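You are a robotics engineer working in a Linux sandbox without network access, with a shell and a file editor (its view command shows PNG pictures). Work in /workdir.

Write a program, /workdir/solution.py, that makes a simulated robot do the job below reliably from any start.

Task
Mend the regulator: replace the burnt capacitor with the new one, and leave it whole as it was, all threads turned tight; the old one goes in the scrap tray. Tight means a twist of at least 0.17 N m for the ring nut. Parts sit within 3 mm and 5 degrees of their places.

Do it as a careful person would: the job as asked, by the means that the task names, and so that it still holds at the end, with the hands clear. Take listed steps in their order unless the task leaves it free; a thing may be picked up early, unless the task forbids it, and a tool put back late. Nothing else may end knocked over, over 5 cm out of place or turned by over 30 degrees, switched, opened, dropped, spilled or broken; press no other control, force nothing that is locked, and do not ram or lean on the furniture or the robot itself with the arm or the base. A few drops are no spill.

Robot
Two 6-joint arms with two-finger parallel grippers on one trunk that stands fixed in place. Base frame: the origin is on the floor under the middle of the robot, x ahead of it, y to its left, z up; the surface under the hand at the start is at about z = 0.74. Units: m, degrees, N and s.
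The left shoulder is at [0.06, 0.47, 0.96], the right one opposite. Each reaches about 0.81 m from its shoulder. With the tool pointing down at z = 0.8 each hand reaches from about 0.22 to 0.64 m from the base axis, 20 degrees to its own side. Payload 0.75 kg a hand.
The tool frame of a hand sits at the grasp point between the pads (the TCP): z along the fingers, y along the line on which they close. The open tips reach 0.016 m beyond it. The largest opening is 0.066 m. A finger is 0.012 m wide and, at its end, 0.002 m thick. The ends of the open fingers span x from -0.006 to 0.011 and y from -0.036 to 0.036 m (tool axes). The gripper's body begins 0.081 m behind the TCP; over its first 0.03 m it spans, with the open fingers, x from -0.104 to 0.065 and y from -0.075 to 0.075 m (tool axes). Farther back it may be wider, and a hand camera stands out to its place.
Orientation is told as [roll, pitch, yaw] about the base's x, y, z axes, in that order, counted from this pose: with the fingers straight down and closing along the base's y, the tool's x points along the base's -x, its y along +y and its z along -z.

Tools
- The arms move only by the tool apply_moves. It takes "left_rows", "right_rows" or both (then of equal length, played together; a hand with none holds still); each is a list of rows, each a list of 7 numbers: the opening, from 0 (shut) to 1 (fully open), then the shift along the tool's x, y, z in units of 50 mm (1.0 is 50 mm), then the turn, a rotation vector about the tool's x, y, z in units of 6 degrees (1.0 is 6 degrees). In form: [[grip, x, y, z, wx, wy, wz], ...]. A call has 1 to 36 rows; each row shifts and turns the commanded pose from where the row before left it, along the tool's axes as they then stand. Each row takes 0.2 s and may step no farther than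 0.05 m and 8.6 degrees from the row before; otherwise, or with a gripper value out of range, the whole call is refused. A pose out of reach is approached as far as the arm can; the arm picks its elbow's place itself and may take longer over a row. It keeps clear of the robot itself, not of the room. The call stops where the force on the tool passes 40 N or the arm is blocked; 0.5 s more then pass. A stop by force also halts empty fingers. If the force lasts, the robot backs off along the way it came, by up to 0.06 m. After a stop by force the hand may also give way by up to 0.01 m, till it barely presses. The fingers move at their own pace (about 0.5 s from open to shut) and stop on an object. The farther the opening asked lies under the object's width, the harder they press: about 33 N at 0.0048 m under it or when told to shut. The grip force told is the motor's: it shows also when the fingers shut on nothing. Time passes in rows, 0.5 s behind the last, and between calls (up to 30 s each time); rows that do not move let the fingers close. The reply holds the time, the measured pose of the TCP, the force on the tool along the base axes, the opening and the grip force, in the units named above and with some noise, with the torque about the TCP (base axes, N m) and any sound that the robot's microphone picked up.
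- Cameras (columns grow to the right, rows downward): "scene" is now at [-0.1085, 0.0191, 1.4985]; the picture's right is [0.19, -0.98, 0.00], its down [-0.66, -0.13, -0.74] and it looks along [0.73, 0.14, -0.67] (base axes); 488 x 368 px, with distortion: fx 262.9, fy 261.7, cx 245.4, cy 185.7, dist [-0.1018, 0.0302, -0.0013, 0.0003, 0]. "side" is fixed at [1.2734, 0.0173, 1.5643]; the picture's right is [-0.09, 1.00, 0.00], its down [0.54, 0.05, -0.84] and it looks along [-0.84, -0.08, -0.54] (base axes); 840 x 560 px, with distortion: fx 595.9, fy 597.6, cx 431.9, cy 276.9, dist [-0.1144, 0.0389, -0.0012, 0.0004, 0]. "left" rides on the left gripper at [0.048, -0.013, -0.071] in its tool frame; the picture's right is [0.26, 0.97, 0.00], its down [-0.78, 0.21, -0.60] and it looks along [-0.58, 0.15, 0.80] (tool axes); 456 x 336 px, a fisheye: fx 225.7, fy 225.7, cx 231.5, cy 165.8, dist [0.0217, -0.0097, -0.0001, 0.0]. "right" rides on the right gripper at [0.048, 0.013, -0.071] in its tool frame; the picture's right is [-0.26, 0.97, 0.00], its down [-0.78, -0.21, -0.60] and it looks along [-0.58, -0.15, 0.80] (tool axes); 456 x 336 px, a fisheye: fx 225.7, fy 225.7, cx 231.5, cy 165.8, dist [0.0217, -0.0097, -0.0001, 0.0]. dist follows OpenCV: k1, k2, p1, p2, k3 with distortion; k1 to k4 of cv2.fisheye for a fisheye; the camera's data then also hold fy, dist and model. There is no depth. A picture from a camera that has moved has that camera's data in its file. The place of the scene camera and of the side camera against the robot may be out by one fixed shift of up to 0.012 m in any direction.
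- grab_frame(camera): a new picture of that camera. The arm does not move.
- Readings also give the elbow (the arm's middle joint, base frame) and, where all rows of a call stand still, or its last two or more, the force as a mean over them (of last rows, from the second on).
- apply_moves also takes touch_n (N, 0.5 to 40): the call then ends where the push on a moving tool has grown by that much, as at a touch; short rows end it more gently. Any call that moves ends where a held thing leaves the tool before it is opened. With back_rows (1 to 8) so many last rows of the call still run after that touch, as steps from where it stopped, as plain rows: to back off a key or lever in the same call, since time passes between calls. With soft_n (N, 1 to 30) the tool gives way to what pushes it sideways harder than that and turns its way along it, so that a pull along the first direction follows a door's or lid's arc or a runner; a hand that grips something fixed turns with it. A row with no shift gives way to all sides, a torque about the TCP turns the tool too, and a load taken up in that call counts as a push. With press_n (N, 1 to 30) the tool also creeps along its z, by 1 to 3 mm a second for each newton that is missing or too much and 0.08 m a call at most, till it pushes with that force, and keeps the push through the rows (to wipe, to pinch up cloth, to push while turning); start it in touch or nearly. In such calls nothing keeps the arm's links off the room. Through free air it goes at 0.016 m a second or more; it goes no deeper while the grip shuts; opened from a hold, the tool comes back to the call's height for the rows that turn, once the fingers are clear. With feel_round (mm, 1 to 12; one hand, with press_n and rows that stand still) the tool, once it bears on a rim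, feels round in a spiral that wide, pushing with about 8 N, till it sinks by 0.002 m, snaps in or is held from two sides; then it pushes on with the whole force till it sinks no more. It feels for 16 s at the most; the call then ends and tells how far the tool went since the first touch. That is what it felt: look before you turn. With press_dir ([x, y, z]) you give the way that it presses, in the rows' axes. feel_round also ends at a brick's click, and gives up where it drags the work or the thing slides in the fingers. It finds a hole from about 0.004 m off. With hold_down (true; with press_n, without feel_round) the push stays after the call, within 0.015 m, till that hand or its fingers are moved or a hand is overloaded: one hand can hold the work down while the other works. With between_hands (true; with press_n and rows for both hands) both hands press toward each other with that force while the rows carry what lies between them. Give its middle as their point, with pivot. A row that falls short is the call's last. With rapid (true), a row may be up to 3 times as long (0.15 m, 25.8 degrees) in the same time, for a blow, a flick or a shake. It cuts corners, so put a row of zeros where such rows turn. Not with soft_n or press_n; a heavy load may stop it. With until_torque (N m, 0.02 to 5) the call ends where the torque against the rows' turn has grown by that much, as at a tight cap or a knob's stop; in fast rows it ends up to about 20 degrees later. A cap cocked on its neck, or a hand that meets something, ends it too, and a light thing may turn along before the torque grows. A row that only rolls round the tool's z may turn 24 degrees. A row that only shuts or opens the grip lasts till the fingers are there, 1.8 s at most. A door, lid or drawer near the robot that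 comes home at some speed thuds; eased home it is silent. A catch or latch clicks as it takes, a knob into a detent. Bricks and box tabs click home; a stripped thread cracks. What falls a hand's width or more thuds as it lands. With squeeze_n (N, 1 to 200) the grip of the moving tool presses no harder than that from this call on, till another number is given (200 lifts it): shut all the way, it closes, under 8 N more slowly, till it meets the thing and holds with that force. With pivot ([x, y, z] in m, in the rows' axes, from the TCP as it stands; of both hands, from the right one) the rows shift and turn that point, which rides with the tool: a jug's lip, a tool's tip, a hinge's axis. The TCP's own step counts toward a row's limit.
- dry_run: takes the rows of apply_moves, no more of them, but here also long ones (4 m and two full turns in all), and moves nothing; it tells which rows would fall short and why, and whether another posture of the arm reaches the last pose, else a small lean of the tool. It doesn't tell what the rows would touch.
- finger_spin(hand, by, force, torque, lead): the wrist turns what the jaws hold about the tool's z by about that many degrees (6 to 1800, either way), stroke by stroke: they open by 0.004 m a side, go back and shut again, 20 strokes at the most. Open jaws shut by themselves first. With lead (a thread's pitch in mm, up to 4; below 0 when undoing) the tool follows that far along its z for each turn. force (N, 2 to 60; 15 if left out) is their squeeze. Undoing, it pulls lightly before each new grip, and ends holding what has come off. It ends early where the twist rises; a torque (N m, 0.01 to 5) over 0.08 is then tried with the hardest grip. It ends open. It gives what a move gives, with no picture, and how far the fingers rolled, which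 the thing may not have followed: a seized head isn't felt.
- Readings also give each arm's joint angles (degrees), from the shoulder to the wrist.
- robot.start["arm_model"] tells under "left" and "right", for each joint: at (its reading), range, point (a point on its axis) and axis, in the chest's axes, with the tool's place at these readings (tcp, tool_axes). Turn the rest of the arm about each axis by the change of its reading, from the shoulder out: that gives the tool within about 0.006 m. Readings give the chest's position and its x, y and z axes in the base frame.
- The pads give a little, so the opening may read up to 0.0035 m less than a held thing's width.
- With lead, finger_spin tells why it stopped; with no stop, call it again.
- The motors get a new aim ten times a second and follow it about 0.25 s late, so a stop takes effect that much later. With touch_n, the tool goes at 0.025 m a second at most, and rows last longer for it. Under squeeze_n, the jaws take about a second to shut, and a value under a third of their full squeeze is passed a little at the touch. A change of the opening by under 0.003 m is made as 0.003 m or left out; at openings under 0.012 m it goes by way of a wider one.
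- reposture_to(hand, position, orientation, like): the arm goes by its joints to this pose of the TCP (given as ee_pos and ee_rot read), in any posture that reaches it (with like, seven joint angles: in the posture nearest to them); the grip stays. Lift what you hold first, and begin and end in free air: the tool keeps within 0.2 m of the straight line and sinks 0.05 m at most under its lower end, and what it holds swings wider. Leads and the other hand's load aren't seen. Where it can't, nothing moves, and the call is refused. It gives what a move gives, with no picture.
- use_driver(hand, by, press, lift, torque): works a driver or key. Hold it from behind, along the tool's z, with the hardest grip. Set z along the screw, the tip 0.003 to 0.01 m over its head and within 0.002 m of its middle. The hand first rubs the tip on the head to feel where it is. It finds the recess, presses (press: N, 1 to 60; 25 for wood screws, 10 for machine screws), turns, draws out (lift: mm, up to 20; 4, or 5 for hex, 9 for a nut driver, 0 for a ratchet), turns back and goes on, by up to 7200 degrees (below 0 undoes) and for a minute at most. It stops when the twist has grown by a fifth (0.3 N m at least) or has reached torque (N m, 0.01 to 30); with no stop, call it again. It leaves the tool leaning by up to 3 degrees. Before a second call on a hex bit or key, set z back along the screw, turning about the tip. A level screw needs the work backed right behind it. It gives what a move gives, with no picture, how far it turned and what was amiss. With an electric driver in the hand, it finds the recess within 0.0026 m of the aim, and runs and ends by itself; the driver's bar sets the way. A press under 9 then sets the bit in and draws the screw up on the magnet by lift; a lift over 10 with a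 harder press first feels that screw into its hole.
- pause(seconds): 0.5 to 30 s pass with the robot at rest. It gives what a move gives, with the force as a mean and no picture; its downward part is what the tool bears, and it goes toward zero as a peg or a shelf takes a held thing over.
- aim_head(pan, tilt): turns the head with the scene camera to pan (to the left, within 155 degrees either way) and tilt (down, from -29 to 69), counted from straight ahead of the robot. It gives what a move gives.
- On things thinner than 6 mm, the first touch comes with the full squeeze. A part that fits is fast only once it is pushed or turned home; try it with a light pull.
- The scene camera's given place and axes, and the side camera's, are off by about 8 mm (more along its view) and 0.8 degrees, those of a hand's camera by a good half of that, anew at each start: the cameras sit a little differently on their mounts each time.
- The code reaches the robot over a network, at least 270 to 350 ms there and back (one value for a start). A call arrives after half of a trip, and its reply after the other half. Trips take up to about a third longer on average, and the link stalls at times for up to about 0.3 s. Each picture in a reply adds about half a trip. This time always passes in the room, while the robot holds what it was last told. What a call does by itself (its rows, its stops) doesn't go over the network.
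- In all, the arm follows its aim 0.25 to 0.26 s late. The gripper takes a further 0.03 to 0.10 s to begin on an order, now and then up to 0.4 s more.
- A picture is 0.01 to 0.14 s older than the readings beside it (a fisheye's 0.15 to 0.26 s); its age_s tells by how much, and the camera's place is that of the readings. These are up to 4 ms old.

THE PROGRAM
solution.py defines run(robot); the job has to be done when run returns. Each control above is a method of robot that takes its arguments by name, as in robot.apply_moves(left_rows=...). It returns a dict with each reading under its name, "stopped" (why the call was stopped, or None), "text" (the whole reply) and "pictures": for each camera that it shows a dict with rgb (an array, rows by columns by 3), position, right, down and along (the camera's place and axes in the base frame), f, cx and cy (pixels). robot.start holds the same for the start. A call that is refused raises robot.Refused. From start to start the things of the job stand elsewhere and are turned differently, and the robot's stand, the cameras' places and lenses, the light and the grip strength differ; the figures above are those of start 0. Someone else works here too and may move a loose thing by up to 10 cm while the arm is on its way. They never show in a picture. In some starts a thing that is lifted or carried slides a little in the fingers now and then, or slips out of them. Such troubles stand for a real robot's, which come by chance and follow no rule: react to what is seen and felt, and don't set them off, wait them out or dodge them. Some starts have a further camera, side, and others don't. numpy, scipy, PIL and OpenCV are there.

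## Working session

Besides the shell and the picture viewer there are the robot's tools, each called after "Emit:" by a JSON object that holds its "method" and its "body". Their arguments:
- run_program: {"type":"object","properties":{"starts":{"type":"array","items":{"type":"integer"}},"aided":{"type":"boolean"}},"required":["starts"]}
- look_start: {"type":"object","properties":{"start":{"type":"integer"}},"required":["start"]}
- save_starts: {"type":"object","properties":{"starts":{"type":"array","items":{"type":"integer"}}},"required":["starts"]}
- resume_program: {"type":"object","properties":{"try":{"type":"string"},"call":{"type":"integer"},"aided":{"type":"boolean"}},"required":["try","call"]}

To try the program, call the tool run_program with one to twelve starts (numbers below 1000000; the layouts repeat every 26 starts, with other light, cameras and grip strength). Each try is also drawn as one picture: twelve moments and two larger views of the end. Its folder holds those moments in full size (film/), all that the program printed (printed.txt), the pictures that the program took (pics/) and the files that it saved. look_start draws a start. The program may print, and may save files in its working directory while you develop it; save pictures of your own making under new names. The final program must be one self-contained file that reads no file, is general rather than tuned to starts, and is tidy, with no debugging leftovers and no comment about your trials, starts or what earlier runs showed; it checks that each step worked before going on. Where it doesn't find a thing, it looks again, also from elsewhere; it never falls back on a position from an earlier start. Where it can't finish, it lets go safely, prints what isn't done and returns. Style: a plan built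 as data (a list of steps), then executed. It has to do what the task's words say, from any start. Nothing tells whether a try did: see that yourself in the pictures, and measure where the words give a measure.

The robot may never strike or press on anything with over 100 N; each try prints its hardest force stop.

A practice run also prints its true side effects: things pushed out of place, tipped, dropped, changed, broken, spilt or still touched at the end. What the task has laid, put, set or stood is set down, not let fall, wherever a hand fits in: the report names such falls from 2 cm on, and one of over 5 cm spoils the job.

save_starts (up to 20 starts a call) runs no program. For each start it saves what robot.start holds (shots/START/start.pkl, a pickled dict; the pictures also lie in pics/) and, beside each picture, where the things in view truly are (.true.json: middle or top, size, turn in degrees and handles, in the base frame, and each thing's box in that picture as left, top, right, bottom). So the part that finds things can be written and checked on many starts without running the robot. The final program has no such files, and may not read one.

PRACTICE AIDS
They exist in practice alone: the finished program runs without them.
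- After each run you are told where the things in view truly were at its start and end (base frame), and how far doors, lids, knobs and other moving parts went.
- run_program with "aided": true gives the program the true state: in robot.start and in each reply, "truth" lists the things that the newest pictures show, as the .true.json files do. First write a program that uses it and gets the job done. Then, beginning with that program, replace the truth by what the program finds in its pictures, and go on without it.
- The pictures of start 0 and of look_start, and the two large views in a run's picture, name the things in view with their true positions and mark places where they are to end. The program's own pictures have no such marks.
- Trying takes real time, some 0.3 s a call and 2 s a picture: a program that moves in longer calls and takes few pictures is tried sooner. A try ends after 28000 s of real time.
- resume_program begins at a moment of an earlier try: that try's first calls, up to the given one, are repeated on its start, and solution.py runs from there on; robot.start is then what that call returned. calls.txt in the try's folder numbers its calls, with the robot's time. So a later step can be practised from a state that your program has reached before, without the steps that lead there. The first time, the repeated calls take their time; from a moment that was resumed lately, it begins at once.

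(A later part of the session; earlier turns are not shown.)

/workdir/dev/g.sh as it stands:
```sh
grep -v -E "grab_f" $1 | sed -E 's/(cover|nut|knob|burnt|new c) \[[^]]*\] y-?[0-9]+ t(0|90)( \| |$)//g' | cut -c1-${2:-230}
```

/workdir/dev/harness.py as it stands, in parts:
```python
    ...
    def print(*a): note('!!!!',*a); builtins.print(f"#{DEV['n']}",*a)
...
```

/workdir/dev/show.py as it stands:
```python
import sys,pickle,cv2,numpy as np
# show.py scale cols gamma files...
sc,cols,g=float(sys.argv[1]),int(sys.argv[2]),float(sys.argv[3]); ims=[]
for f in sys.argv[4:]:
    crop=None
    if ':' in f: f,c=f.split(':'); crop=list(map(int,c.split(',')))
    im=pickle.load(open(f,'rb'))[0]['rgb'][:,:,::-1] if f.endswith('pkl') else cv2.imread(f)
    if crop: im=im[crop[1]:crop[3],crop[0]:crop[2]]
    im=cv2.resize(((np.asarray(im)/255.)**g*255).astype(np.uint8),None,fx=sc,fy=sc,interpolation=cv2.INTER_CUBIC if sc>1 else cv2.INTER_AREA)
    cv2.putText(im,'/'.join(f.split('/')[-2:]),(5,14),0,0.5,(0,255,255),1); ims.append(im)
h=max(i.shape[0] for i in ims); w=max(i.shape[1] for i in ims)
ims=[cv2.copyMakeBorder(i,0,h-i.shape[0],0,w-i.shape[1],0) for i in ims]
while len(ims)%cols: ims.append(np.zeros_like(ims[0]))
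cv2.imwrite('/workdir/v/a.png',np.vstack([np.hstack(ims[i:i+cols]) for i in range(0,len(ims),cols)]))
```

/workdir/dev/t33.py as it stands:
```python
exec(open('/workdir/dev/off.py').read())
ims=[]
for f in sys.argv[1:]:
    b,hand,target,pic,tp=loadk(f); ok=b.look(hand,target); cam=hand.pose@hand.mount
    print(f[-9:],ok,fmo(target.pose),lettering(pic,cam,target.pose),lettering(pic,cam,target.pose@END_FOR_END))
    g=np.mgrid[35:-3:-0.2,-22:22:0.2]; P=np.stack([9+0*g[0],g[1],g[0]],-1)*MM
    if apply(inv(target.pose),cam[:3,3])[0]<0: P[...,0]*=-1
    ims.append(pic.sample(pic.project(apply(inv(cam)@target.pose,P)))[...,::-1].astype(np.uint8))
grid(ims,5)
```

```bash
cd /workdir; sed -i -E 's/\(cover\|nut\|knob\|burnt\|new c\)/(cover|nut|knob|burnt)/' dev/g.sh; sh dev/g.sh runs/031_start5/dbg.txt 210 | awk '/===== refit \(.new/,/checkpoint 294/' | cut -c1-210
```

```text
===== refit ('new capacitor',)
#236 apply_ t=460.3 R6 [475.3 -93.1 851.6][  -0.    35.5 -110.3] F[-1.  -0.2 -8.4] T[ 17 -24 -23] w48.8 g0   
#237 apply_ t=465.1 R20 [ 299.6 -320.5  983.2][  0.8   0.2 -45.2] F[8.5 5.8 1.1] T[ 24 -19  -5] w65.8 g0   
#238 apply_ t=468.6 L13 [469.9  60.2 857.3][-0.6 34.1 91.1] F[-13.9   9.8   1.5] T[-13 -13  19] w66.0 g0   
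     T: new c [493 108 764] y-34 t90 | regul [314 -30 740] y-97 t0
     search new capacitor [491.6 108.7 764. ][  0.   0. -32.] 0.75 lying 4.8s
     look left new capacitor True {'board': 0.58, 'tray': 0.75, 'regul': 0.45, 'nut': 0.84, 'knob': 0.81, 'new c': 0.67} eps [0.5 1.1 0.7 0.1 0.1 0.1] rel [120.1 -53.1 -80.7 -43.5  82.2 -43.6] err [16.1 -5.5  1
!!!! refit new capacitor: the new capacitor has been moved
== checkpoint 239 trouble
#240 apply_ t=483.5 L36 [469.8 102.4 850.2][ 14.2 -17.1 -91.3] F[ 7.5 -5.2 -6.2] T[-21 -11  10] w66.0 g0   
#241 apply_ t=489.6 L26 [467.6 127.2 848.3][  0.4  30.2 148.4] F[10.  -9.9 -5.9] T[12 25 13] w66.0 g0   
     T: new c [493 108 764] y-34 t90 | regul [314 -30 740] y-97 t0
     look left new capacitor True {'board': 0.45, 'tray': 0.86, 'knob': 0.85, 'new c': 0.56} eps [-0.5  1.1  0.4 -0.2 -0.  -0.2] rel [-0.1  2.5  1.1 -0.8 -0.2  0.2] err [14.8 -7.7  1.8]
#243 apply_ t=492.3 L5 [484.1 117.4 802. ][ -0.4  29.9 147.9] F[-8.6  8.8  5.7] T[21 30 14] w66.0 g0   
     T: new c [493 108 764] y-34 t90 | regul [314 -30 740] y-97 t0
     look left new capacitor True {'board': 0.75, 'tray': 0.77, 'new c': 0.79} eps [-0.1  1.   0.5  0.   0.  -0.1] rel [-0.   0.6 -0.4  0.3  0.2 -0.2] err [14.4 -7.9  1.6]
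#245 apply_ t=495.1 L6 [485.8 113.9 784.1][ -0.1  30.3 148.2] F[1.  0.  4.7] T[26 30 15] w54.0 g0   
#246 apply_ t=496.9 L4 [482.7 114.2 781.1][  0.3  30.  148. ] F[ 2.  -2.8  4.5] T[34 13 -1] w54.0 g0   
#247 apply_ t=498.6 L4 [482.9 115.  780.3][  0.   29.9 147.9] F[ 1.  -0.8  5.8] T[21 24 12] w54.0 g0   
#248 apply_ t=499.9 L1 [484.3 116.2 780.1][ -0.1  30.2 148.3] F[-2.6  0.6  6.9] T[27 17  8] w34.8 g33   
#249 apply_ t=502.3 L7 [483.7 115.5 802.1][  0.3  30.1 148.6] F[ 4.3 -3.3 -7.7] T[-24 -23  -8] w34.8 g33   
#250 apply_ t=510.6 L36 [492.6 112.5 811.4][ -7.8 -25.2 -27.7] F[-10.7   9.    1.8] T[-23 -23   8] w34.8 g33   
#251 apply_ t=517.8 L31 [503.  110.4 791.7][ -0.4  30.5 119.7] F[ 1.8 -1.5  4.4] T[ 15  28 -19] w34.8 g33   
#252 apply_ t=520.0 L7 [504.3 109.4 780.5][ -0.1  30.4 120.2] F[-10.9   7.8   8.6] T[ 13  36 -11] w34.8 g33   
#253 apply_ t=521.2 L2 [505.5 108.9 781. ][ -0.2  30.7 120.4] F[ 0.8 -0.7 -1.2] T[-1 22 -9] w34.8 g33   
#254 apply_ t=522.6 L1 [506.2 108.8 781.8][ -0.1  30.9 120.4] F[ 0.6 -1.8 -2.9] T[ -1 -33   7] w48.8 g0   
#255 apply_ t=524.9 L7 [506.1 111.  809.4][ -0.3  30.3 120.6] F[ 0.1 -0.7 -9.6] T[-16 -28  21] w48.8 g0   
#256 apply_ t=533.1 L36 [484.  141.8 828. ][ -0.3 -54.7 -60. ] F[ 2.  -1.9  3.8] T[34 -6  6] w65.8 g0   
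#257 apply_ t=534.5 L3 [483.5 142.5 822.9][ -0.7 -54.4 -59.5] F[-1.9  1.5  5.2] T[34  3 12] w65.8 g0   
     T: new c [513 100 764] y-57 t90 | regul [314 -30 740] y-97 t0
     look left new capacitor True {'tray': 0.74, 'new c': 0.74} eps [-0.4  1.   0.2  0.1 -0.1  0.1] rel [-0.6 -2.6  3.5  0.4  0.2  0.1] err [  7.8 -16.9  -2.7]
#259 apply_ t=537.7 L7 [504.6 112.8 804.8][ -0.  -54.6 -60.4] F[-8.1  5.9  5.5] T[18 -5 -4] w65.8 g0   
     T: new c [513 100 764] y-57 t90 | regul [314 -30 740] y-97 t0
     look left new capacitor True {'tray': 0.81, 'new c': 0.69} eps [ 0.2  0.7  0.3  0.1 -0.2  0.1] rel [ 0.1  0.3 -0.1 -0.4 -0.1 -0.1] err [  8.5 -17.   -2.4]
#261 apply_ t=540.4 L5 [506.3 112.9 784. ][ -0.1 -54.7 -60. ] F[-8.4  5.3  7.7] T[31 -4  8] w53.8 g0   
#262 apply_ t=542.1 L4 [506.6 109.9 789. ][  0.7 -55.5 -60.7] F[10.1 -6.8 -9.9] T[26  1 13] w53.8 g0   
#263 apply_ t=543.8 L4 [505.4 109.8 787.7][ -0.2 -55.4 -59.9] F[ 1.6 -0.8  2.8] T[-26   0  -9] w53.8 g0   
#264 apply_ t=545.5 L4 [503.3 111.1 782.3][  0.1 -54.9 -60.5] F[-1.1  0.   4.9] T[15 -7 21] w53.8 g0   
#265 apply_ t=547.2 L4 [504.3 112.3 784.1][ -0.7 -54.8 -59.6] F[ 2.7 -1.8 -6.7] T[ 3 -2 -8] w53.8 g0   
#266 apply_ t=548.9 L4 [505.4 112.  786. ][  0.3 -55.1 -60.4] F[ 4.6 -0.7 -8.8] T[ -3  -3 -14] w53.8 g0   
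#267 apply_ t=550.7 L1 [506.  112.3 786.7][  0.5 -54.8 -60.4] F[ 1.5 -1.2 -1.9] T[13  4 19] w34.8 g32   
#268 apply_ t=553.0 L7 [510.3 110.  818.1][  1.7 -56.  -61.3] F[  9.8  -6.6 -11.3] T[-33   5 -14] w34.8 g33   
#269 apply_ t=561.1 L36 [312.4   8.4 823.8][ 0.4 34.8 83.8] F[ 2.1 -2.4  4.9] T[ 16  20 -24] w34.8 g33   
     T: new c seat[-3 -3 51] y0 t179 | regul [314 -30 740] y-97 t0
     grip new capacitor 0.5 moved [-0.7  0.  -0.3 -0.   1.1  0. ] seat [-8.6  0.  34.6]
     look left regulator True {'board': 0.9, 'tray': 0.46, 'regul': 0.58} eps [-0.5 -0.7  0.2 -0.1 -0.1 -0.1] rel [ 0.8 -3.1 -0.3  0.   0.1  1.3] err [-3.   0.1 -0.3]
#271 apply_ t=563.7 L4 [314.9   5.1 797.3][ 0.1 34.  82.7] F[-5.8  8.2  5.5] T[ 15  19 -24] w34.8 g33   
     T: new c seat[-1  0 25] y-1 t179 | regul [314 -30 740] y-97 t0
     grip new capacitor 0.62 moved [-0.2  0.   0.   0.  -0.2  0. ] seat [-8.8  0.1 34.6]
     look left regulator True {'board': 0.9, 'regul': 0.59} eps [-0.1 -0.3  0.1 -0.   0.1 -0. ] rel [ 0.3  0.2 -0.1 -0.2  0.   0. ] err [-2.8  0.8 -0.2]
#273 apply_ t=566.7 L6 [315.7   3.8 790.3][ 0.3 34.  82.8] F[-5.7  9.6  5.8] T[ 17  20 -27] w34.8 g32   
#274 apply_ t=568.5 L4 [316.8   3.  790.5][-0.2 34.4 82.3] F[ 5.7 -6.5 -2.8] T[ 17  20 -27] w34.8 g33   
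#275 apply_ t=570.1 L4 [317.1   3.9 790.6][-0.2 34.4 82.2] F[ 6.4 -8.2 -8.3] T[-9 -7 12] w34.8 g33   
#276 apply_ t=571.8 L4 [315.2   6.2 788.4][ 0.3 34.2 82.6] F[ 8.1 -9.7 -7.3] T[ 14  20 -28] w34.8 g34   
#277 apply_ t=573.6 L4 [315.7   6.1 788.8][ 0.3 34.2 82.9] F[ 2.8 -3.  -7.6] T[  2  10 -13] w34.8 g33   
#278 apply_ t=575.3 L4 [316.    5.7 789. ][-0.  33.9 82.5] F[-0.3  1.8 -4.8] T[ 2 34 -7] w34.8 g34   
#279 apply_ t=578.1 L10 [315.2   3.9 776.6][ 0.  34.4 82.8] F[ 1.5 -1.1  3.7] T[ 5 -6 -6] w34.8 g33   
#280 apply_ t=581.6 L13 [314.3   6.4 776.6][ 0.6 34.  82.7] F[-2.1  4.5 13.9] T[-26  14  -8] w34.8 g33   
#281 apply_ t=585.5 L15 [314.5   7.5 776.4][ 0.5 33.8 82.5] F[-6.   7.3 16.6] T[-53 -38  31] w34.8 g34   
#282 apply_ t=590.2 L19 [313.5   8.5 775.8][ 0.3 33.7 82.6] F[-3.5  5.5 27.2] T[-40 -12  -6] w34.8 g33   
#283 apply_ t=593.7 L13 [315.5   4.5 775.5][ 0.3 34.1 82.8] F[  8.5 -10.1  27.7] T[-33   5 -29] w34.8 g33   
!!!! refit new capacitor: the new capacitor does not go home
== checkpoint 283 trouble
#284 apply_ t=596.2 L8 [312.7   7.9 807.6][ 0.6 33.2 82.4] F[-1.5  0.2 -8.9] T[-14 -24  22] w34.8 g33   
#285 apply_ t=597.9 L4 [312.9   5.1 828.5][ 0.1 34.2 82.1] F[ 2.4 -3.  -8.9] T[-11  -9  20] w34.8 g32   
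     T: new c seat[ 6  3 59] y0 t180 | regul [310 -23 740] y-98 t0
     grip new capacitor 0.47 moved [ 0.9  0.  -0.8  0.   0.4  0. ] seat [-8.   0.1 33.8]
     look left regulator True {'board': 0.91, 'tray': 0.53, 'regul': 0.57, 'knob': 0.56} eps [ 0.5 -1.6  0.4 -0.3 -0.   0.1] rel [ 5.3  5.   0.5  0.2 -0.4  1. ] err [-2.8 -1.7 -0.1]
#287 apply_ t=601.0 L5 [311.8   9.6 795.9][ 0.3 33.8 82.2] F[ 0.7 -1.6  4.6] T[ 13  21 -28] w34.8 g33   
     T: new c seat[ 0 -1 24] y-1 t179 | regul [310 -23 740] y-98 t0
     grip new capacitor 0.64 moved [-0.1  0.  -0.1  0.  -0.  -0. ] seat [-8.   0.1 33.7]
     look left regulator True {'board': 0.87, 'regul': 0.59} eps [ 0.1 -0.7 -0.4 -0.   0.1  0. ] rel [ 0.5 -0.  -0.7 -0.2  0.2 -0.3] err [-3.1 -0.5  0. ]
#289 apply_ t=604.2 L6 [311.7  10.2 788.6][ 0.2 34.  81.5] F[ 2.6 -1.8  4.7] T[ 11  25 -22] w34.8 g33   
#290 apply_ t=606.8 L9 [311.2  12.1 775.9][ 0.7 33.7 82.3] F[-0.2  0.7  5.6] T[-3 -7 -7] w34.8 g33   
#291 apply_ t=610.3 L13 [312.6  12.4 775.5][ 0.2 33.6 82.2] F[-1.2  4.4 11.4] T[-31  46 -14] w34.8 g32   
#292 apply_ t=614.2 L15 [310.8  13.9 775.6][ 0.5 33.5 81.6] F[-4.7  6.2 17.7] T[-42 -40  16] w34.8 g33   
#293 apply_ t=618.3 L16 [311.3  12.4 775. ][ 0.3 33.8 82.1] F[ 1.2 -0.2 26.1] T[-12 -37   9] w34.8 g33   
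#294 apply_ t=623.4 L21 [309.5  14.8 775.2][ 0.5 33.  81.7] F[-5.1  9.2 35.5] T[-17 -17  -8] w34.8 g32   
!!!! refit new capacitor: the new capacitor does not go home
== checkpoint 294 trouble
```

```bash
cd /workdir/dev; python t33.py ../runs/031_start5/k_{239,242,244,258,260}.pkl $(python - <<'E'
import glob,pickle
for r in ['031_start15','031_start20']:
    print(*[f for f in sorted(glob.glob(f'../runs/{r}/k_*.pkl')) if pickle.load(open(f,'rb'))[2]=='new capacitor'][:5])
E
); for s in 15 20 17 14; do echo; sh g.sh ../runs/031_start$s/dbg.txt 210 | awk '/===== refit \(.new/,/does not go home/' | grep -E "T:|look|grip|!!" | cut -c1-200; done
```

```text
k_239.pkl True [509.1 102.5 773. ][ 59.1 -90.  -91.2] 0.328376 0.16175878
k_242.pkl True [507.8 100.3 773. ][154.3 -90.  173.9] 0.45960844 0.009492457
k_244.pkl True [507.4 100.1 773. ][152.2 -90.  175.8] 0.3169635 0.33682823
k_258.pkl True [520.8  83.1 773. ][-97.9 -90.   37.4] 0.23994943 0.3401978
k_260.pkl True [521.4  83.  773. ][ 26.9 -90.  -87. ] 0.23145953 0.21811724
k_244.pkl True [484.6  93.1 773. ][174.3 -90.  -82.4] 0.17910463 -0.0036849976
k_248.pkl True [484.5  92.9 773. ][-173.4  -90.   -94.3] 0.47980773 -0.0011597872
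k_250.pkl True [485.   93.4 773. ][-164.2  -90.  -103.4] 0.4316125 -0.0010771751
k_262.pkl True [476.9  77.4 773. ][168.8 -90.   70.5] 0.25093633 0.12589163
k_264.pkl True [477.1  77.3 773. ][-167.2  -90.    46.6] 0.5230527 0.037038207
k_248.pkl True [429.5  67.9 773. ][134.6 -90.  -47.1] 0.505268 -0.043626666
k_251.pkl True [429.7  69.  773. ][123.9 -90.  -36.6] 0.36843413 0.12669939
k_253.pkl True [429.3  68.8 773. ][ 16.7 -90.   70.2] 0.59445274 0.05115676

     T: new c [485  69 764] y-90 t90 | regul [309 -36 740] y-93 t0
     look right new capacitor True {'board': 0.55, 'tray': 0.87, 'regul': 0.66, 'new c': 0.81} eps [ 0.9  0.5  0.3  0.3  0.2 -0.1] rel [ 41.   16.9  64.7 126.5   1.7 125.6] err [  -0.4   24.  -126.4]
!!!! refit new capacitor: the new capacitor has been moved
     T: new c [485  69 764] y-90 t90 | regul [309 -36 740] y-93 t0
     look left new capacitor True {'board': 0.8, 'regul': 0.49, 'new c': 0.69} eps [ 0.1  0.5  1.4 -0.1 -0.  -0. ] rel [ 2.  -0.8 -1.4 -0.2 -0.   0.2] err [  -0.4   23.8 -126.1]
     T: new c [485  69 764] y-90 t90 | regul [309 -36 740] y-93 t0
     look left new capacitor True {'board': 0.82, 'regul': 0.49, 'new c': 0.77} eps [ 0.5  0.5  1.6 -0.2 -0.1  0. ] rel [ 0.8 -0.2  0.5  0.1  0.1  0.2] err [   0.1   24.4 -126.1]
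     T: new c [488  92 764] y61 t90 | regul [309 -36 740] y-93 t0
     look left new capacitor True {'board': 0.37, 'tray': 0.79, 'regul': 0.45, 'new c': 0.77} eps [ 0.6  0.3  0.9  0.   0.1 -0.1] rel [-0.1 -1.   0.9  0.4 -0.1  0.3] err [-11.1 -14.6 126.4]
     T: new c [488  92 764] y61 t90 | regul [309 -36 740] y-93 t0
     look left new capacitor True {'board': 0.33, 'tray': 0.79, 'regul': 0.46, 'knob': 0.77, 'new c': 0.72} eps [ 0.7  0.5  0.6  0.   0.1 -0.1] rel [-0.1 -0.3  0.5 -0.  -0.1  0.1] err [-10.9 -14.8 126
     T: new c seat[-3 -5 55] y180 t178 | regul [309 -36 740] y-93 t0
     grip new capacitor 0.64 moved [ 1.6  0.   1.5  0.   3.1 -0. ] seat [-9.1  0.  34.4]
     look left regulator True {'board': 0.87, 'tray': 0.36, 'regul': 0.53, 'knob': 0.78} eps [-0.7  0.5 -1.   0.2  0.1  0. ] rel [-1.5 -2.1 -2.3  0.1  0.5  0. ] err [-1.3  4.4 -0.3]
     T: new c seat[ 0  1 26] y180 t179 | regul [309 -36 740] y-93 t0
     grip new capacitor 0.54 moved [-1.3  0.  -1.4  0.  -2.3  0. ] seat [-10.5   0.   32.9]
     look left regulator True {'board': 0.86, 'regul': 0.53} eps [-0.4  0.  -0.8  0.2  0.1 -0. ] rel [ 0.3  0.1  0.  -0.   0.  -0.1] err [-1.2  4.4 -0.3]
!!!! refit new capacitor: the new capacitor does not go home

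     T: new c [421  47 764] y88 t90 | regul [301 -28 740] y-93 t0
     look right new capacitor True {'board': 0.52, 'tray': 0.88, 'regul': 0.53, 'nut': 0.75, 'new c': 0.79} eps [ 0.7  0.2  0.8  0.  -0.  -0.1] rel [  46.7  -10.8   40.9 -126.1    2.  -126.1] err [ 8.
!!!! refit new capacitor: the new capacitor has been moved
     T: new c [421  47 764] y88 t90 | regul [301 -28 740] y-93 t0
     look right new capacitor True {'board': 0.48, 'regul': 0.44, 'new c': 0.78} eps [ 0.7  0.3  0.8 -0.   0.2  0. ] rel [ 0.2 -0.2  1.   0.3  0.1 -0.2] err [ 8.8 22.  -0.5]
     T: new c [421  47 764] y88 t90 | regul [301 -28 740] y-93 t0
     look right new capacitor True {'new c': 0.66} eps [ 0.2  0.1  0.5  0.1 -0.   0. ] rel [-0.2 -0.1  0.   0.4 -0.2  0.2] err [ 8.5 21.8 -0.9]
     T: new c seat[ 2 -1 54] y0 t179 | regul [301 -28 740] y-93 t0
     grip new capacitor 0.4 moved [-3.4  0.  -2.2  0.  -7.5  0. ] seat [-15.5   0.   30.1]
     look right regulator True {'board': 0.39, 'regul': 0.61, 'knob': 0.57} eps [-0.2 -0.5 -1.  -0.2 -0.   0. ] rel [ 0.9 -0.5 -1.7  0.1 -0.4  0.1] err [ 6.2  1.2 -0. ]
     T: new c seat[-2  0 25] y0 t173 | regul [301 -28 740] y-93 t0
     grip new capacitor 0.54 moved [-0.1 -0.1  0.5 -0.1  0.1 -0. ] seat [-15.6  -0.1  30.6]
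     look right regulator True {'board': 0.62, 'regul': 0.68} eps [-0.1 -0.1 -1.1 -0.2  0.1  0. ] rel [ 0.1  0.4 -0.3 -0.  -0.  -0.1] err [ 6.2  1.3 -0. ]
!!!! refit new capacitor: the new capacitor does not go home

     T: new c [427 -25 766] y-90 t0 | regul [309 -29 740] y-90 t0
     look right new capacitor True {'board': 0.47, 'tray': 0.85, 'regul': 0.51, 'nut': 0.77, 'new c': 0.41} eps [-0.1 -0.4  0.4 -0.2 -0.3  0.2] rel [-0.8  0.1 -0.4  0.3 -0.4  0.3] err [ 1.3 -2.5 -0.6]
     T: new c [427 -25 766] y-90 t0 | regul [309 -29 740] y-90 t0
     look right new capacitor True {'board': 0.64, 'tray': 0.72, 'regul': 0.56, 'nut': 0.73, 'new c': 0.47} eps [ 0.4 -0.1 -0.6 -0.1 -0.2  0.2] rel [ 1.   1.  -1.1 -0.1  0.1  2.5] err [ 1.5 -1.4 -3.1]
     T: new c seat[ 0 -2 51] y2 t0 | regul [309 -29 740] y-90 t0
     grip new capacitor 0.34 moved [-0.8 -0.  -1.7  0.1 -5.1 -0. ] seat [-12.   -0.   32.6]
     look right regulator True {'board': 0.67, 'regul': 0.67, 'nut': 0.84, 'knob': 0.67} eps [ 0.7 -0.3 -0.8 -0.  -0.1 -0.1] rel [ 1.2  0.6 -0.5 -0.1  0.1 -0.5] err [ 1.3 -0.7 -1. ]
     T: new c seat[-4  0 17] y3 t6 | regul [309 -29 740] y-90 t0
     grip new capacitor 0.38 moved [ 3.  -0.   2.6  0.  -1.8 -0. ] seat [-9.  -0.1 35.2]
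     look right regulator True {'board': 0.77, 'regul': 0.67, 'knob': 0.52} eps [ 0.8 -0.3 -0.3  0.1 -0.2 -0.1] rel [-0.6  0.4  0.6  0.1  0.2 -0.2] err [ 1.2 -1.2 -0.9]
!!!! refit new capacitor: the new capacitor does not go home

     T: new c [527  25 766] y-90 t0 | regul [317 -31 740] y-90 t0
     look left new capacitor True {'board': 0.69, 'tray': 0.83, 'knob': 0.86, 'new c': 0.49} eps [ 0.6  1.1  1.2 -0.  -0.   0.1] rel [-0.7  2.8  1.8 -0.  -0.2 -2.9] err [10.1  3.6  3.8]
     T: new c [527  25 766] y-90 t0 | regul [317 -31 740] y-90 t0
     look left new capacitor True {'board': 0.69, 'tray': 0.78, 'knob': 0.84, 'new c': 0.52} eps [0.1 0.6 0.7 0.  0.  0.1] rel [-0.4 -0.8 -0.4  0.   0.   3.2] err [9.9 2.8 0.6]
     T: new c seat[  1 -15  53] y2 t1 | regul [317 -31 740] y-90 t0
     grip new capacitor 0.54 moved [ 0.5 -0.1  1.4 -0.   1.1 -0. ] seat [-10.4  -0.1  33.7]
     look left regulator True {'board': 0.82, 'regul': 0.55, 'knob': 0.83} eps [-0.8  0.  -0.7 -0.1  0.  -0.1] rel [  2.3 -17.2  -1.3  -0.   -0.1   2.2] err [ 8.7  2.7 -0.9]
     T: new c seat[ 0  1 21] y1 t1 | regul [317 -31 740] y-90 t0
     grip new capacitor 0.38 moved [-3.4 -0.  -1.2 -0.1 -8.9  0. ] seat [-13.8  -0.1  32.6]
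     look left regulator True {'board': 0.89, 'regul': 0.49, 'knob': 0.68} eps [-0.4 -0.2 -0.5  0.  -0.1 -0.1] rel [0.  0.2 0.  0.1 0.1 0.1] err [ 8.8  2.5 -1. ]
!!!! refit new capacitor: the new capacitor does not go home
```

View /workdir/v/a.png

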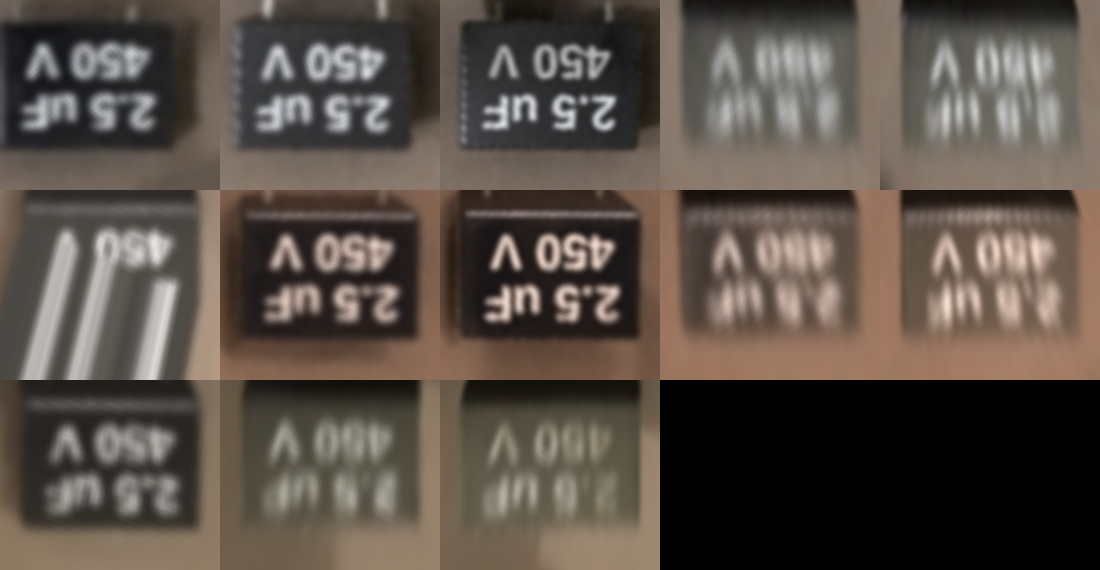

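```bash
cd /workdir/dev; for s in 17 14; do grep -B1 -A0 -E "grab" ../runs/031_start$s/dbg.txt >/dev/null; awk '/===== refit \(.new/,/does not go home/' ../runs/031_start$s/dbg.txt | grep -o "^#[0-9]* grab"; done; sh g.sh ../runs/031_start17/dbg.txt 210 | awk '/===== refit \(.new/,/checkpoint 291/' | cut -c1-170
```

```text
#257 grab
#259 grab
#266 grab
#268 grab
#263 grab
#265 grab
#272 grab
#274 grab
===== refit ('new capacitor',)
#254 apply_ t=517.7 L6 [312.2  33.6 785.2][ 0.4 46.9 89.7] F[  6.8  -8.9 -11.3] T[-21  17  -5] w0.0 g26   
#255 apply_ t=522.8 L21 [297.8 379.  981.3][-0.5  0.3 44.7] F[-0.7 -0.4 -7. ] T[-19 -22   5] w66.0 g0   
#256 apply_ t=526.5 R9 [429.4 -63.  854.7][ -0.2  34.7 -90.9] F[-9.5 -7.4  1.7] T[ 15 -18 -20] w65.8 g0   
     T: new c [427 -25 766] y-90 t0 | regul [309 -29 740] y-90 t0
     search new capacitor [380.4  96.7 740. ][ 0.   0.  -7.9] 0.49 lying 4.4s
     look right new capacitor True {'board': 0.47, 'tray': 0.85, 'regul': 0.51, 'nut': 0.77, 'new c': 0.41} eps [-0.1 -0.4  0.4 -0.2 -0.3  0.2] rel [-0.8  0.1 -0.4  0.3 -
#258 apply_ t=533.7 R5 [426.2 -40.8 818. ][ -0.3  34.3 -90.6] F[-8.2 -7.1  4.8] T[-13  15  21] w65.8 g0   
     T: new c [427 -25 766] y-90 t0 | regul [309 -29 740] y-90 t0
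     search new capacitor [427.8 -25.6 764. ][  0.    0.  -91.9] 0.65  9.5s
     look right new capacitor True {'board': 0.64, 'tray': 0.72, 'regul': 0.56, 'nut': 0.73, 'new c': 0.47} eps [ 0.4 -0.1 -0.6 -0.1 -0.2  0.2] rel [ 1.   1.  -1.1 -0.1  
#260 apply_ t=546.5 R5 [430.  -38.7 798.6][ -0.2  35.  -93.4] F[1.4 1.2 4.1] T[-15  17  21] w53.7 g0   
#261 apply_ t=548.1 R4 [425.9 -39.  797.4][ -0.2  35.2 -93.2] F[12.5 10.2 -7.5] T[-10  16  24] w53.7 g0   
#262 apply_ t=549.9 R4 [427.5 -38.2 799.6][  0.1  35.1 -93. ] F[-1.9 -2.1 -4.1] T[  8 -17 -21] w53.7 g0   
#263 apply_ t=551.6 R1 [427.7 -37.2 800.4][  0.3  35.4 -92.6] F[ 4.5  2.9 -0.2] T[-11  16  21] w35.0 g34   
#264 apply_ t=553.9 R7 [430.8 -36.2 825.4][  1.3  35.7 -92. ] F[ 2.7  3.1 -8.7] T[ 12 -16 -23] w35.0 g32   
#265 apply_ t=557.0 R11 [308.3 -18.8 831.3][  0.1  35.  -90.9] F[1.  0.8 4.6] T[-7 16 23] w35.0 g34   
     T: new c seat[ 0 -2 51] y2 t0 | regul [309 -29 740] y-90 t0
     grip new capacitor 0.34 moved [-0.8 -0.  -1.7  0.1 -5.1 -0. ] seat [-12.   -0.   32.6]
     look right regulator True {'board': 0.67, 'regul': 0.67, 'nut': 0.84, 'knob': 0.67} eps [ 0.7 -0.3 -0.8 -0.  -0.1 -0.1] rel [ 1.2  0.6 -0.5 -0.1  0.1 -0.5] err [ 1.3
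#267 apply_ t=559.9 R5 [310.2 -18.4 796.5][  0.5  40.6 -90. ] F[0.9 0.5 4.4] T[-1  8 20] w35.0 g32   
     T: new c seat[-4  0 17] y3 t6 | regul [309 -29 740] y-90 t0
     grip new capacitor 0.38 moved [ 3.  -0.   2.6  0.  -1.8 -0. ] seat [-9.  -0.1 35.2]
     look right regulator True {'board': 0.77, 'regul': 0.67, 'knob': 0.52} eps [ 0.8 -0.3 -0.3  0.1 -0.2 -0.1] rel [-0.6  0.4  0.6  0.1  0.2 -0.2] err [ 1.2 -1.2 -0.9]
#269 apply_ t=563.2 R7 [312.1 -26.4 787.7][  0.4  42.  -90.8] F[-0.1  1.7  4.2] T[-16 -25 -10] w35.0 g33   
#270 apply_ t=564.9 R4 [309.6 -26.2 787.3][  0.1  42.  -90.6] F[-0.7 -0.7  2.9] T[ -4 -12 -11] w35.0 g33   
#271 apply_ t=566.5 R4 [309.9 -25.3 787.8][  0.4  42.3 -90.4] F[-2.  -2.3  2.2] T[12 19  8] w35.0 g33   
#272 apply_ t=569.4 R10 [311.2 -22.5 782.6][  0.3  43.2 -90.8] F[-1.6 -2.  13. ] T[ 6 19 10] w35.0 g33   
#273 apply_ t=572.0 R9 [311.3 -22.4 782.8][  0.1  42.7 -90.9] F[-1.4 -0.7 13.9] T[ 24  13 -20] w35.0 g33   
#274 apply_ t=575.1 R11 [311.6 -23.6 782. ][  0.6  42.5 -90.6] F[-1.8 -1.7 23.7] T[47 21  4] w35.0 g33   
#275 apply_ t=578.6 R13 [311.1 -24.9 781.5][  1.   42.5 -90.2] F[-0.4 -1.4 30.5] T[56 32 30] w35.0 g33   
#276 apply_ t=582.7 R16 [311.1 -29.7 778. ][  1.   41.6 -90. ] F[-3.  -5.  35.3] T[77 45  6] w35.0 g33   
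!!!! refit new capacitor: the new capacitor does not go home
== checkpoint 276 trouble
#277 apply_ t=585.2 R8 [307.9 -32.7 807.4][  2.8  40.7 -87.3] F[ 6.9  8.  -9.1] T[ -4 -16 -20] w35.0 g33   
#278 apply_ t=586.9 R4 [307.6 -26.3 826.5][  0.4  42.2 -90.2] F[ 0.5  1.5 -8.4] T[ -2 -22 -26] w35.0 g32   
     T: new c seat[-6 -2 52] y1 t34 | regul [308 -35 740] y-89 t0
     grip new capacitor 0.32 moved [-2.   0.  -0.2  0.1  7.3 -0. ] seat [-11.   -0.1  35. ]
     look right regulator True {'board': 0.5, 'regul': 0.6, 'knob': 0.67} eps [ 0.5  1.  -0.4 -0.1 -0.2 -0.1] rel [-6.1  0.8 -0.2  0.1 -0.3 -1.5] err [ 1.4 -0.  -0.2]
#280 apply_ t=589.8 R5 [310.4 -24.8 799.9][  0.3  34.6 -88.9] F[-5.9 -6.8  2.5] T[  7 -20 -24] w35.0 g33   
     T: new c seat[-4  0 23] y2 t26 | regul [308 -35 740] y-89 t0
     grip new capacitor 0.42 moved [-0.3  0.   0.2  0.1  0.2 -0. ] seat [-11.3  -0.   35.2]
     look right regulator True {'board': 0.68, 'regul': 0.6, 'knob': 0.66} eps [ 0.1  0.2 -0.3  0.1 -0.2  0. ] rel [ 0.  -0.1 -0.1 -0.1  0.2 -0.1] err [ 1.1 -1.1 -0. ]
#282 apply_ t=592.9 R6 [308.  -25.2 790.3][  0.2  34.4 -88.7] F[-2.4 -3.4  3.4] T[ 3 27  9] w35.0 g32   
#283 apply_ t=594.6 R4 [307.9 -24.6 790.7][  0.5  34.9 -88.4] F[ 6.4  8.  -5.4] T[-5 19 25] w35.0 g32   
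#284 apply_ t=596.3 R4 [307.8 -24.8 790.9][  0.4  34.8 -88.4] F[-1.5  0.5 -6.2] T[  6 -20 -17] w35.0 g33   
#285 apply_ t=598.0 R4 [308.  -24.3 791.9][  0.4  34.8 -88.2] F[-1.4  0.8 -7.3] T[  7 -18 -23] w35.0 g33   
#286 apply_ t=599.6 R4 [309.2 -24.6 791.6][  0.4  34.7 -88.9] F[ 4.6  4.9 -5. ] T[ 1 25 12] w35.0 g33   
#287 apply_ t=602.3 R9 [308.4 -24.8 783.3][  0.7  35.2 -88.7] F[-0.1 -0.8  8.4] T[12 15 27] w35.0 g33   
#288 apply_ t=604.9 R8 [309.2 -24.1 783.6][  0.2  34.9 -88.8] F[ 2.   1.5 12.5] T[23 33 29] w35.0 g33   
#289 apply_ t=607.7 R10 [309.  -24.4 783.3][  0.1  35.  -89.3] F[ 2.1  2.5 16.3] T[42 45 18] w35.0 g32   
#290 apply_ t=610.8 R11 [307.8 -31.4 772.5][ -0.1  33.8 -88.7] F[-0.8 -1.8 17.6] T[51 37  4] w35.0 g32   
#291 apply_ t=616.3 R23 [303.4 -33.1 771.2][ -0.   33.1 -87.9] F[-6.1 -9.1 29.8] T[63 -7 -3] w34.8 g33   
!!!! refit new capacitor: the new capacitor does not go home
== checkpoint 291 trouble
```

```bash
cd /workdir; python dev/show.py 1.1 4 0.7 runs/031_start17/l_{257,259,266,268}.jpg:280,100,680,500 runs/031_start14/l_{272,274}.jpg:230,100,630,500 runs/031_start17/l_{279,281}.jpg:280,100,680,500
```

```text
(no output)
```

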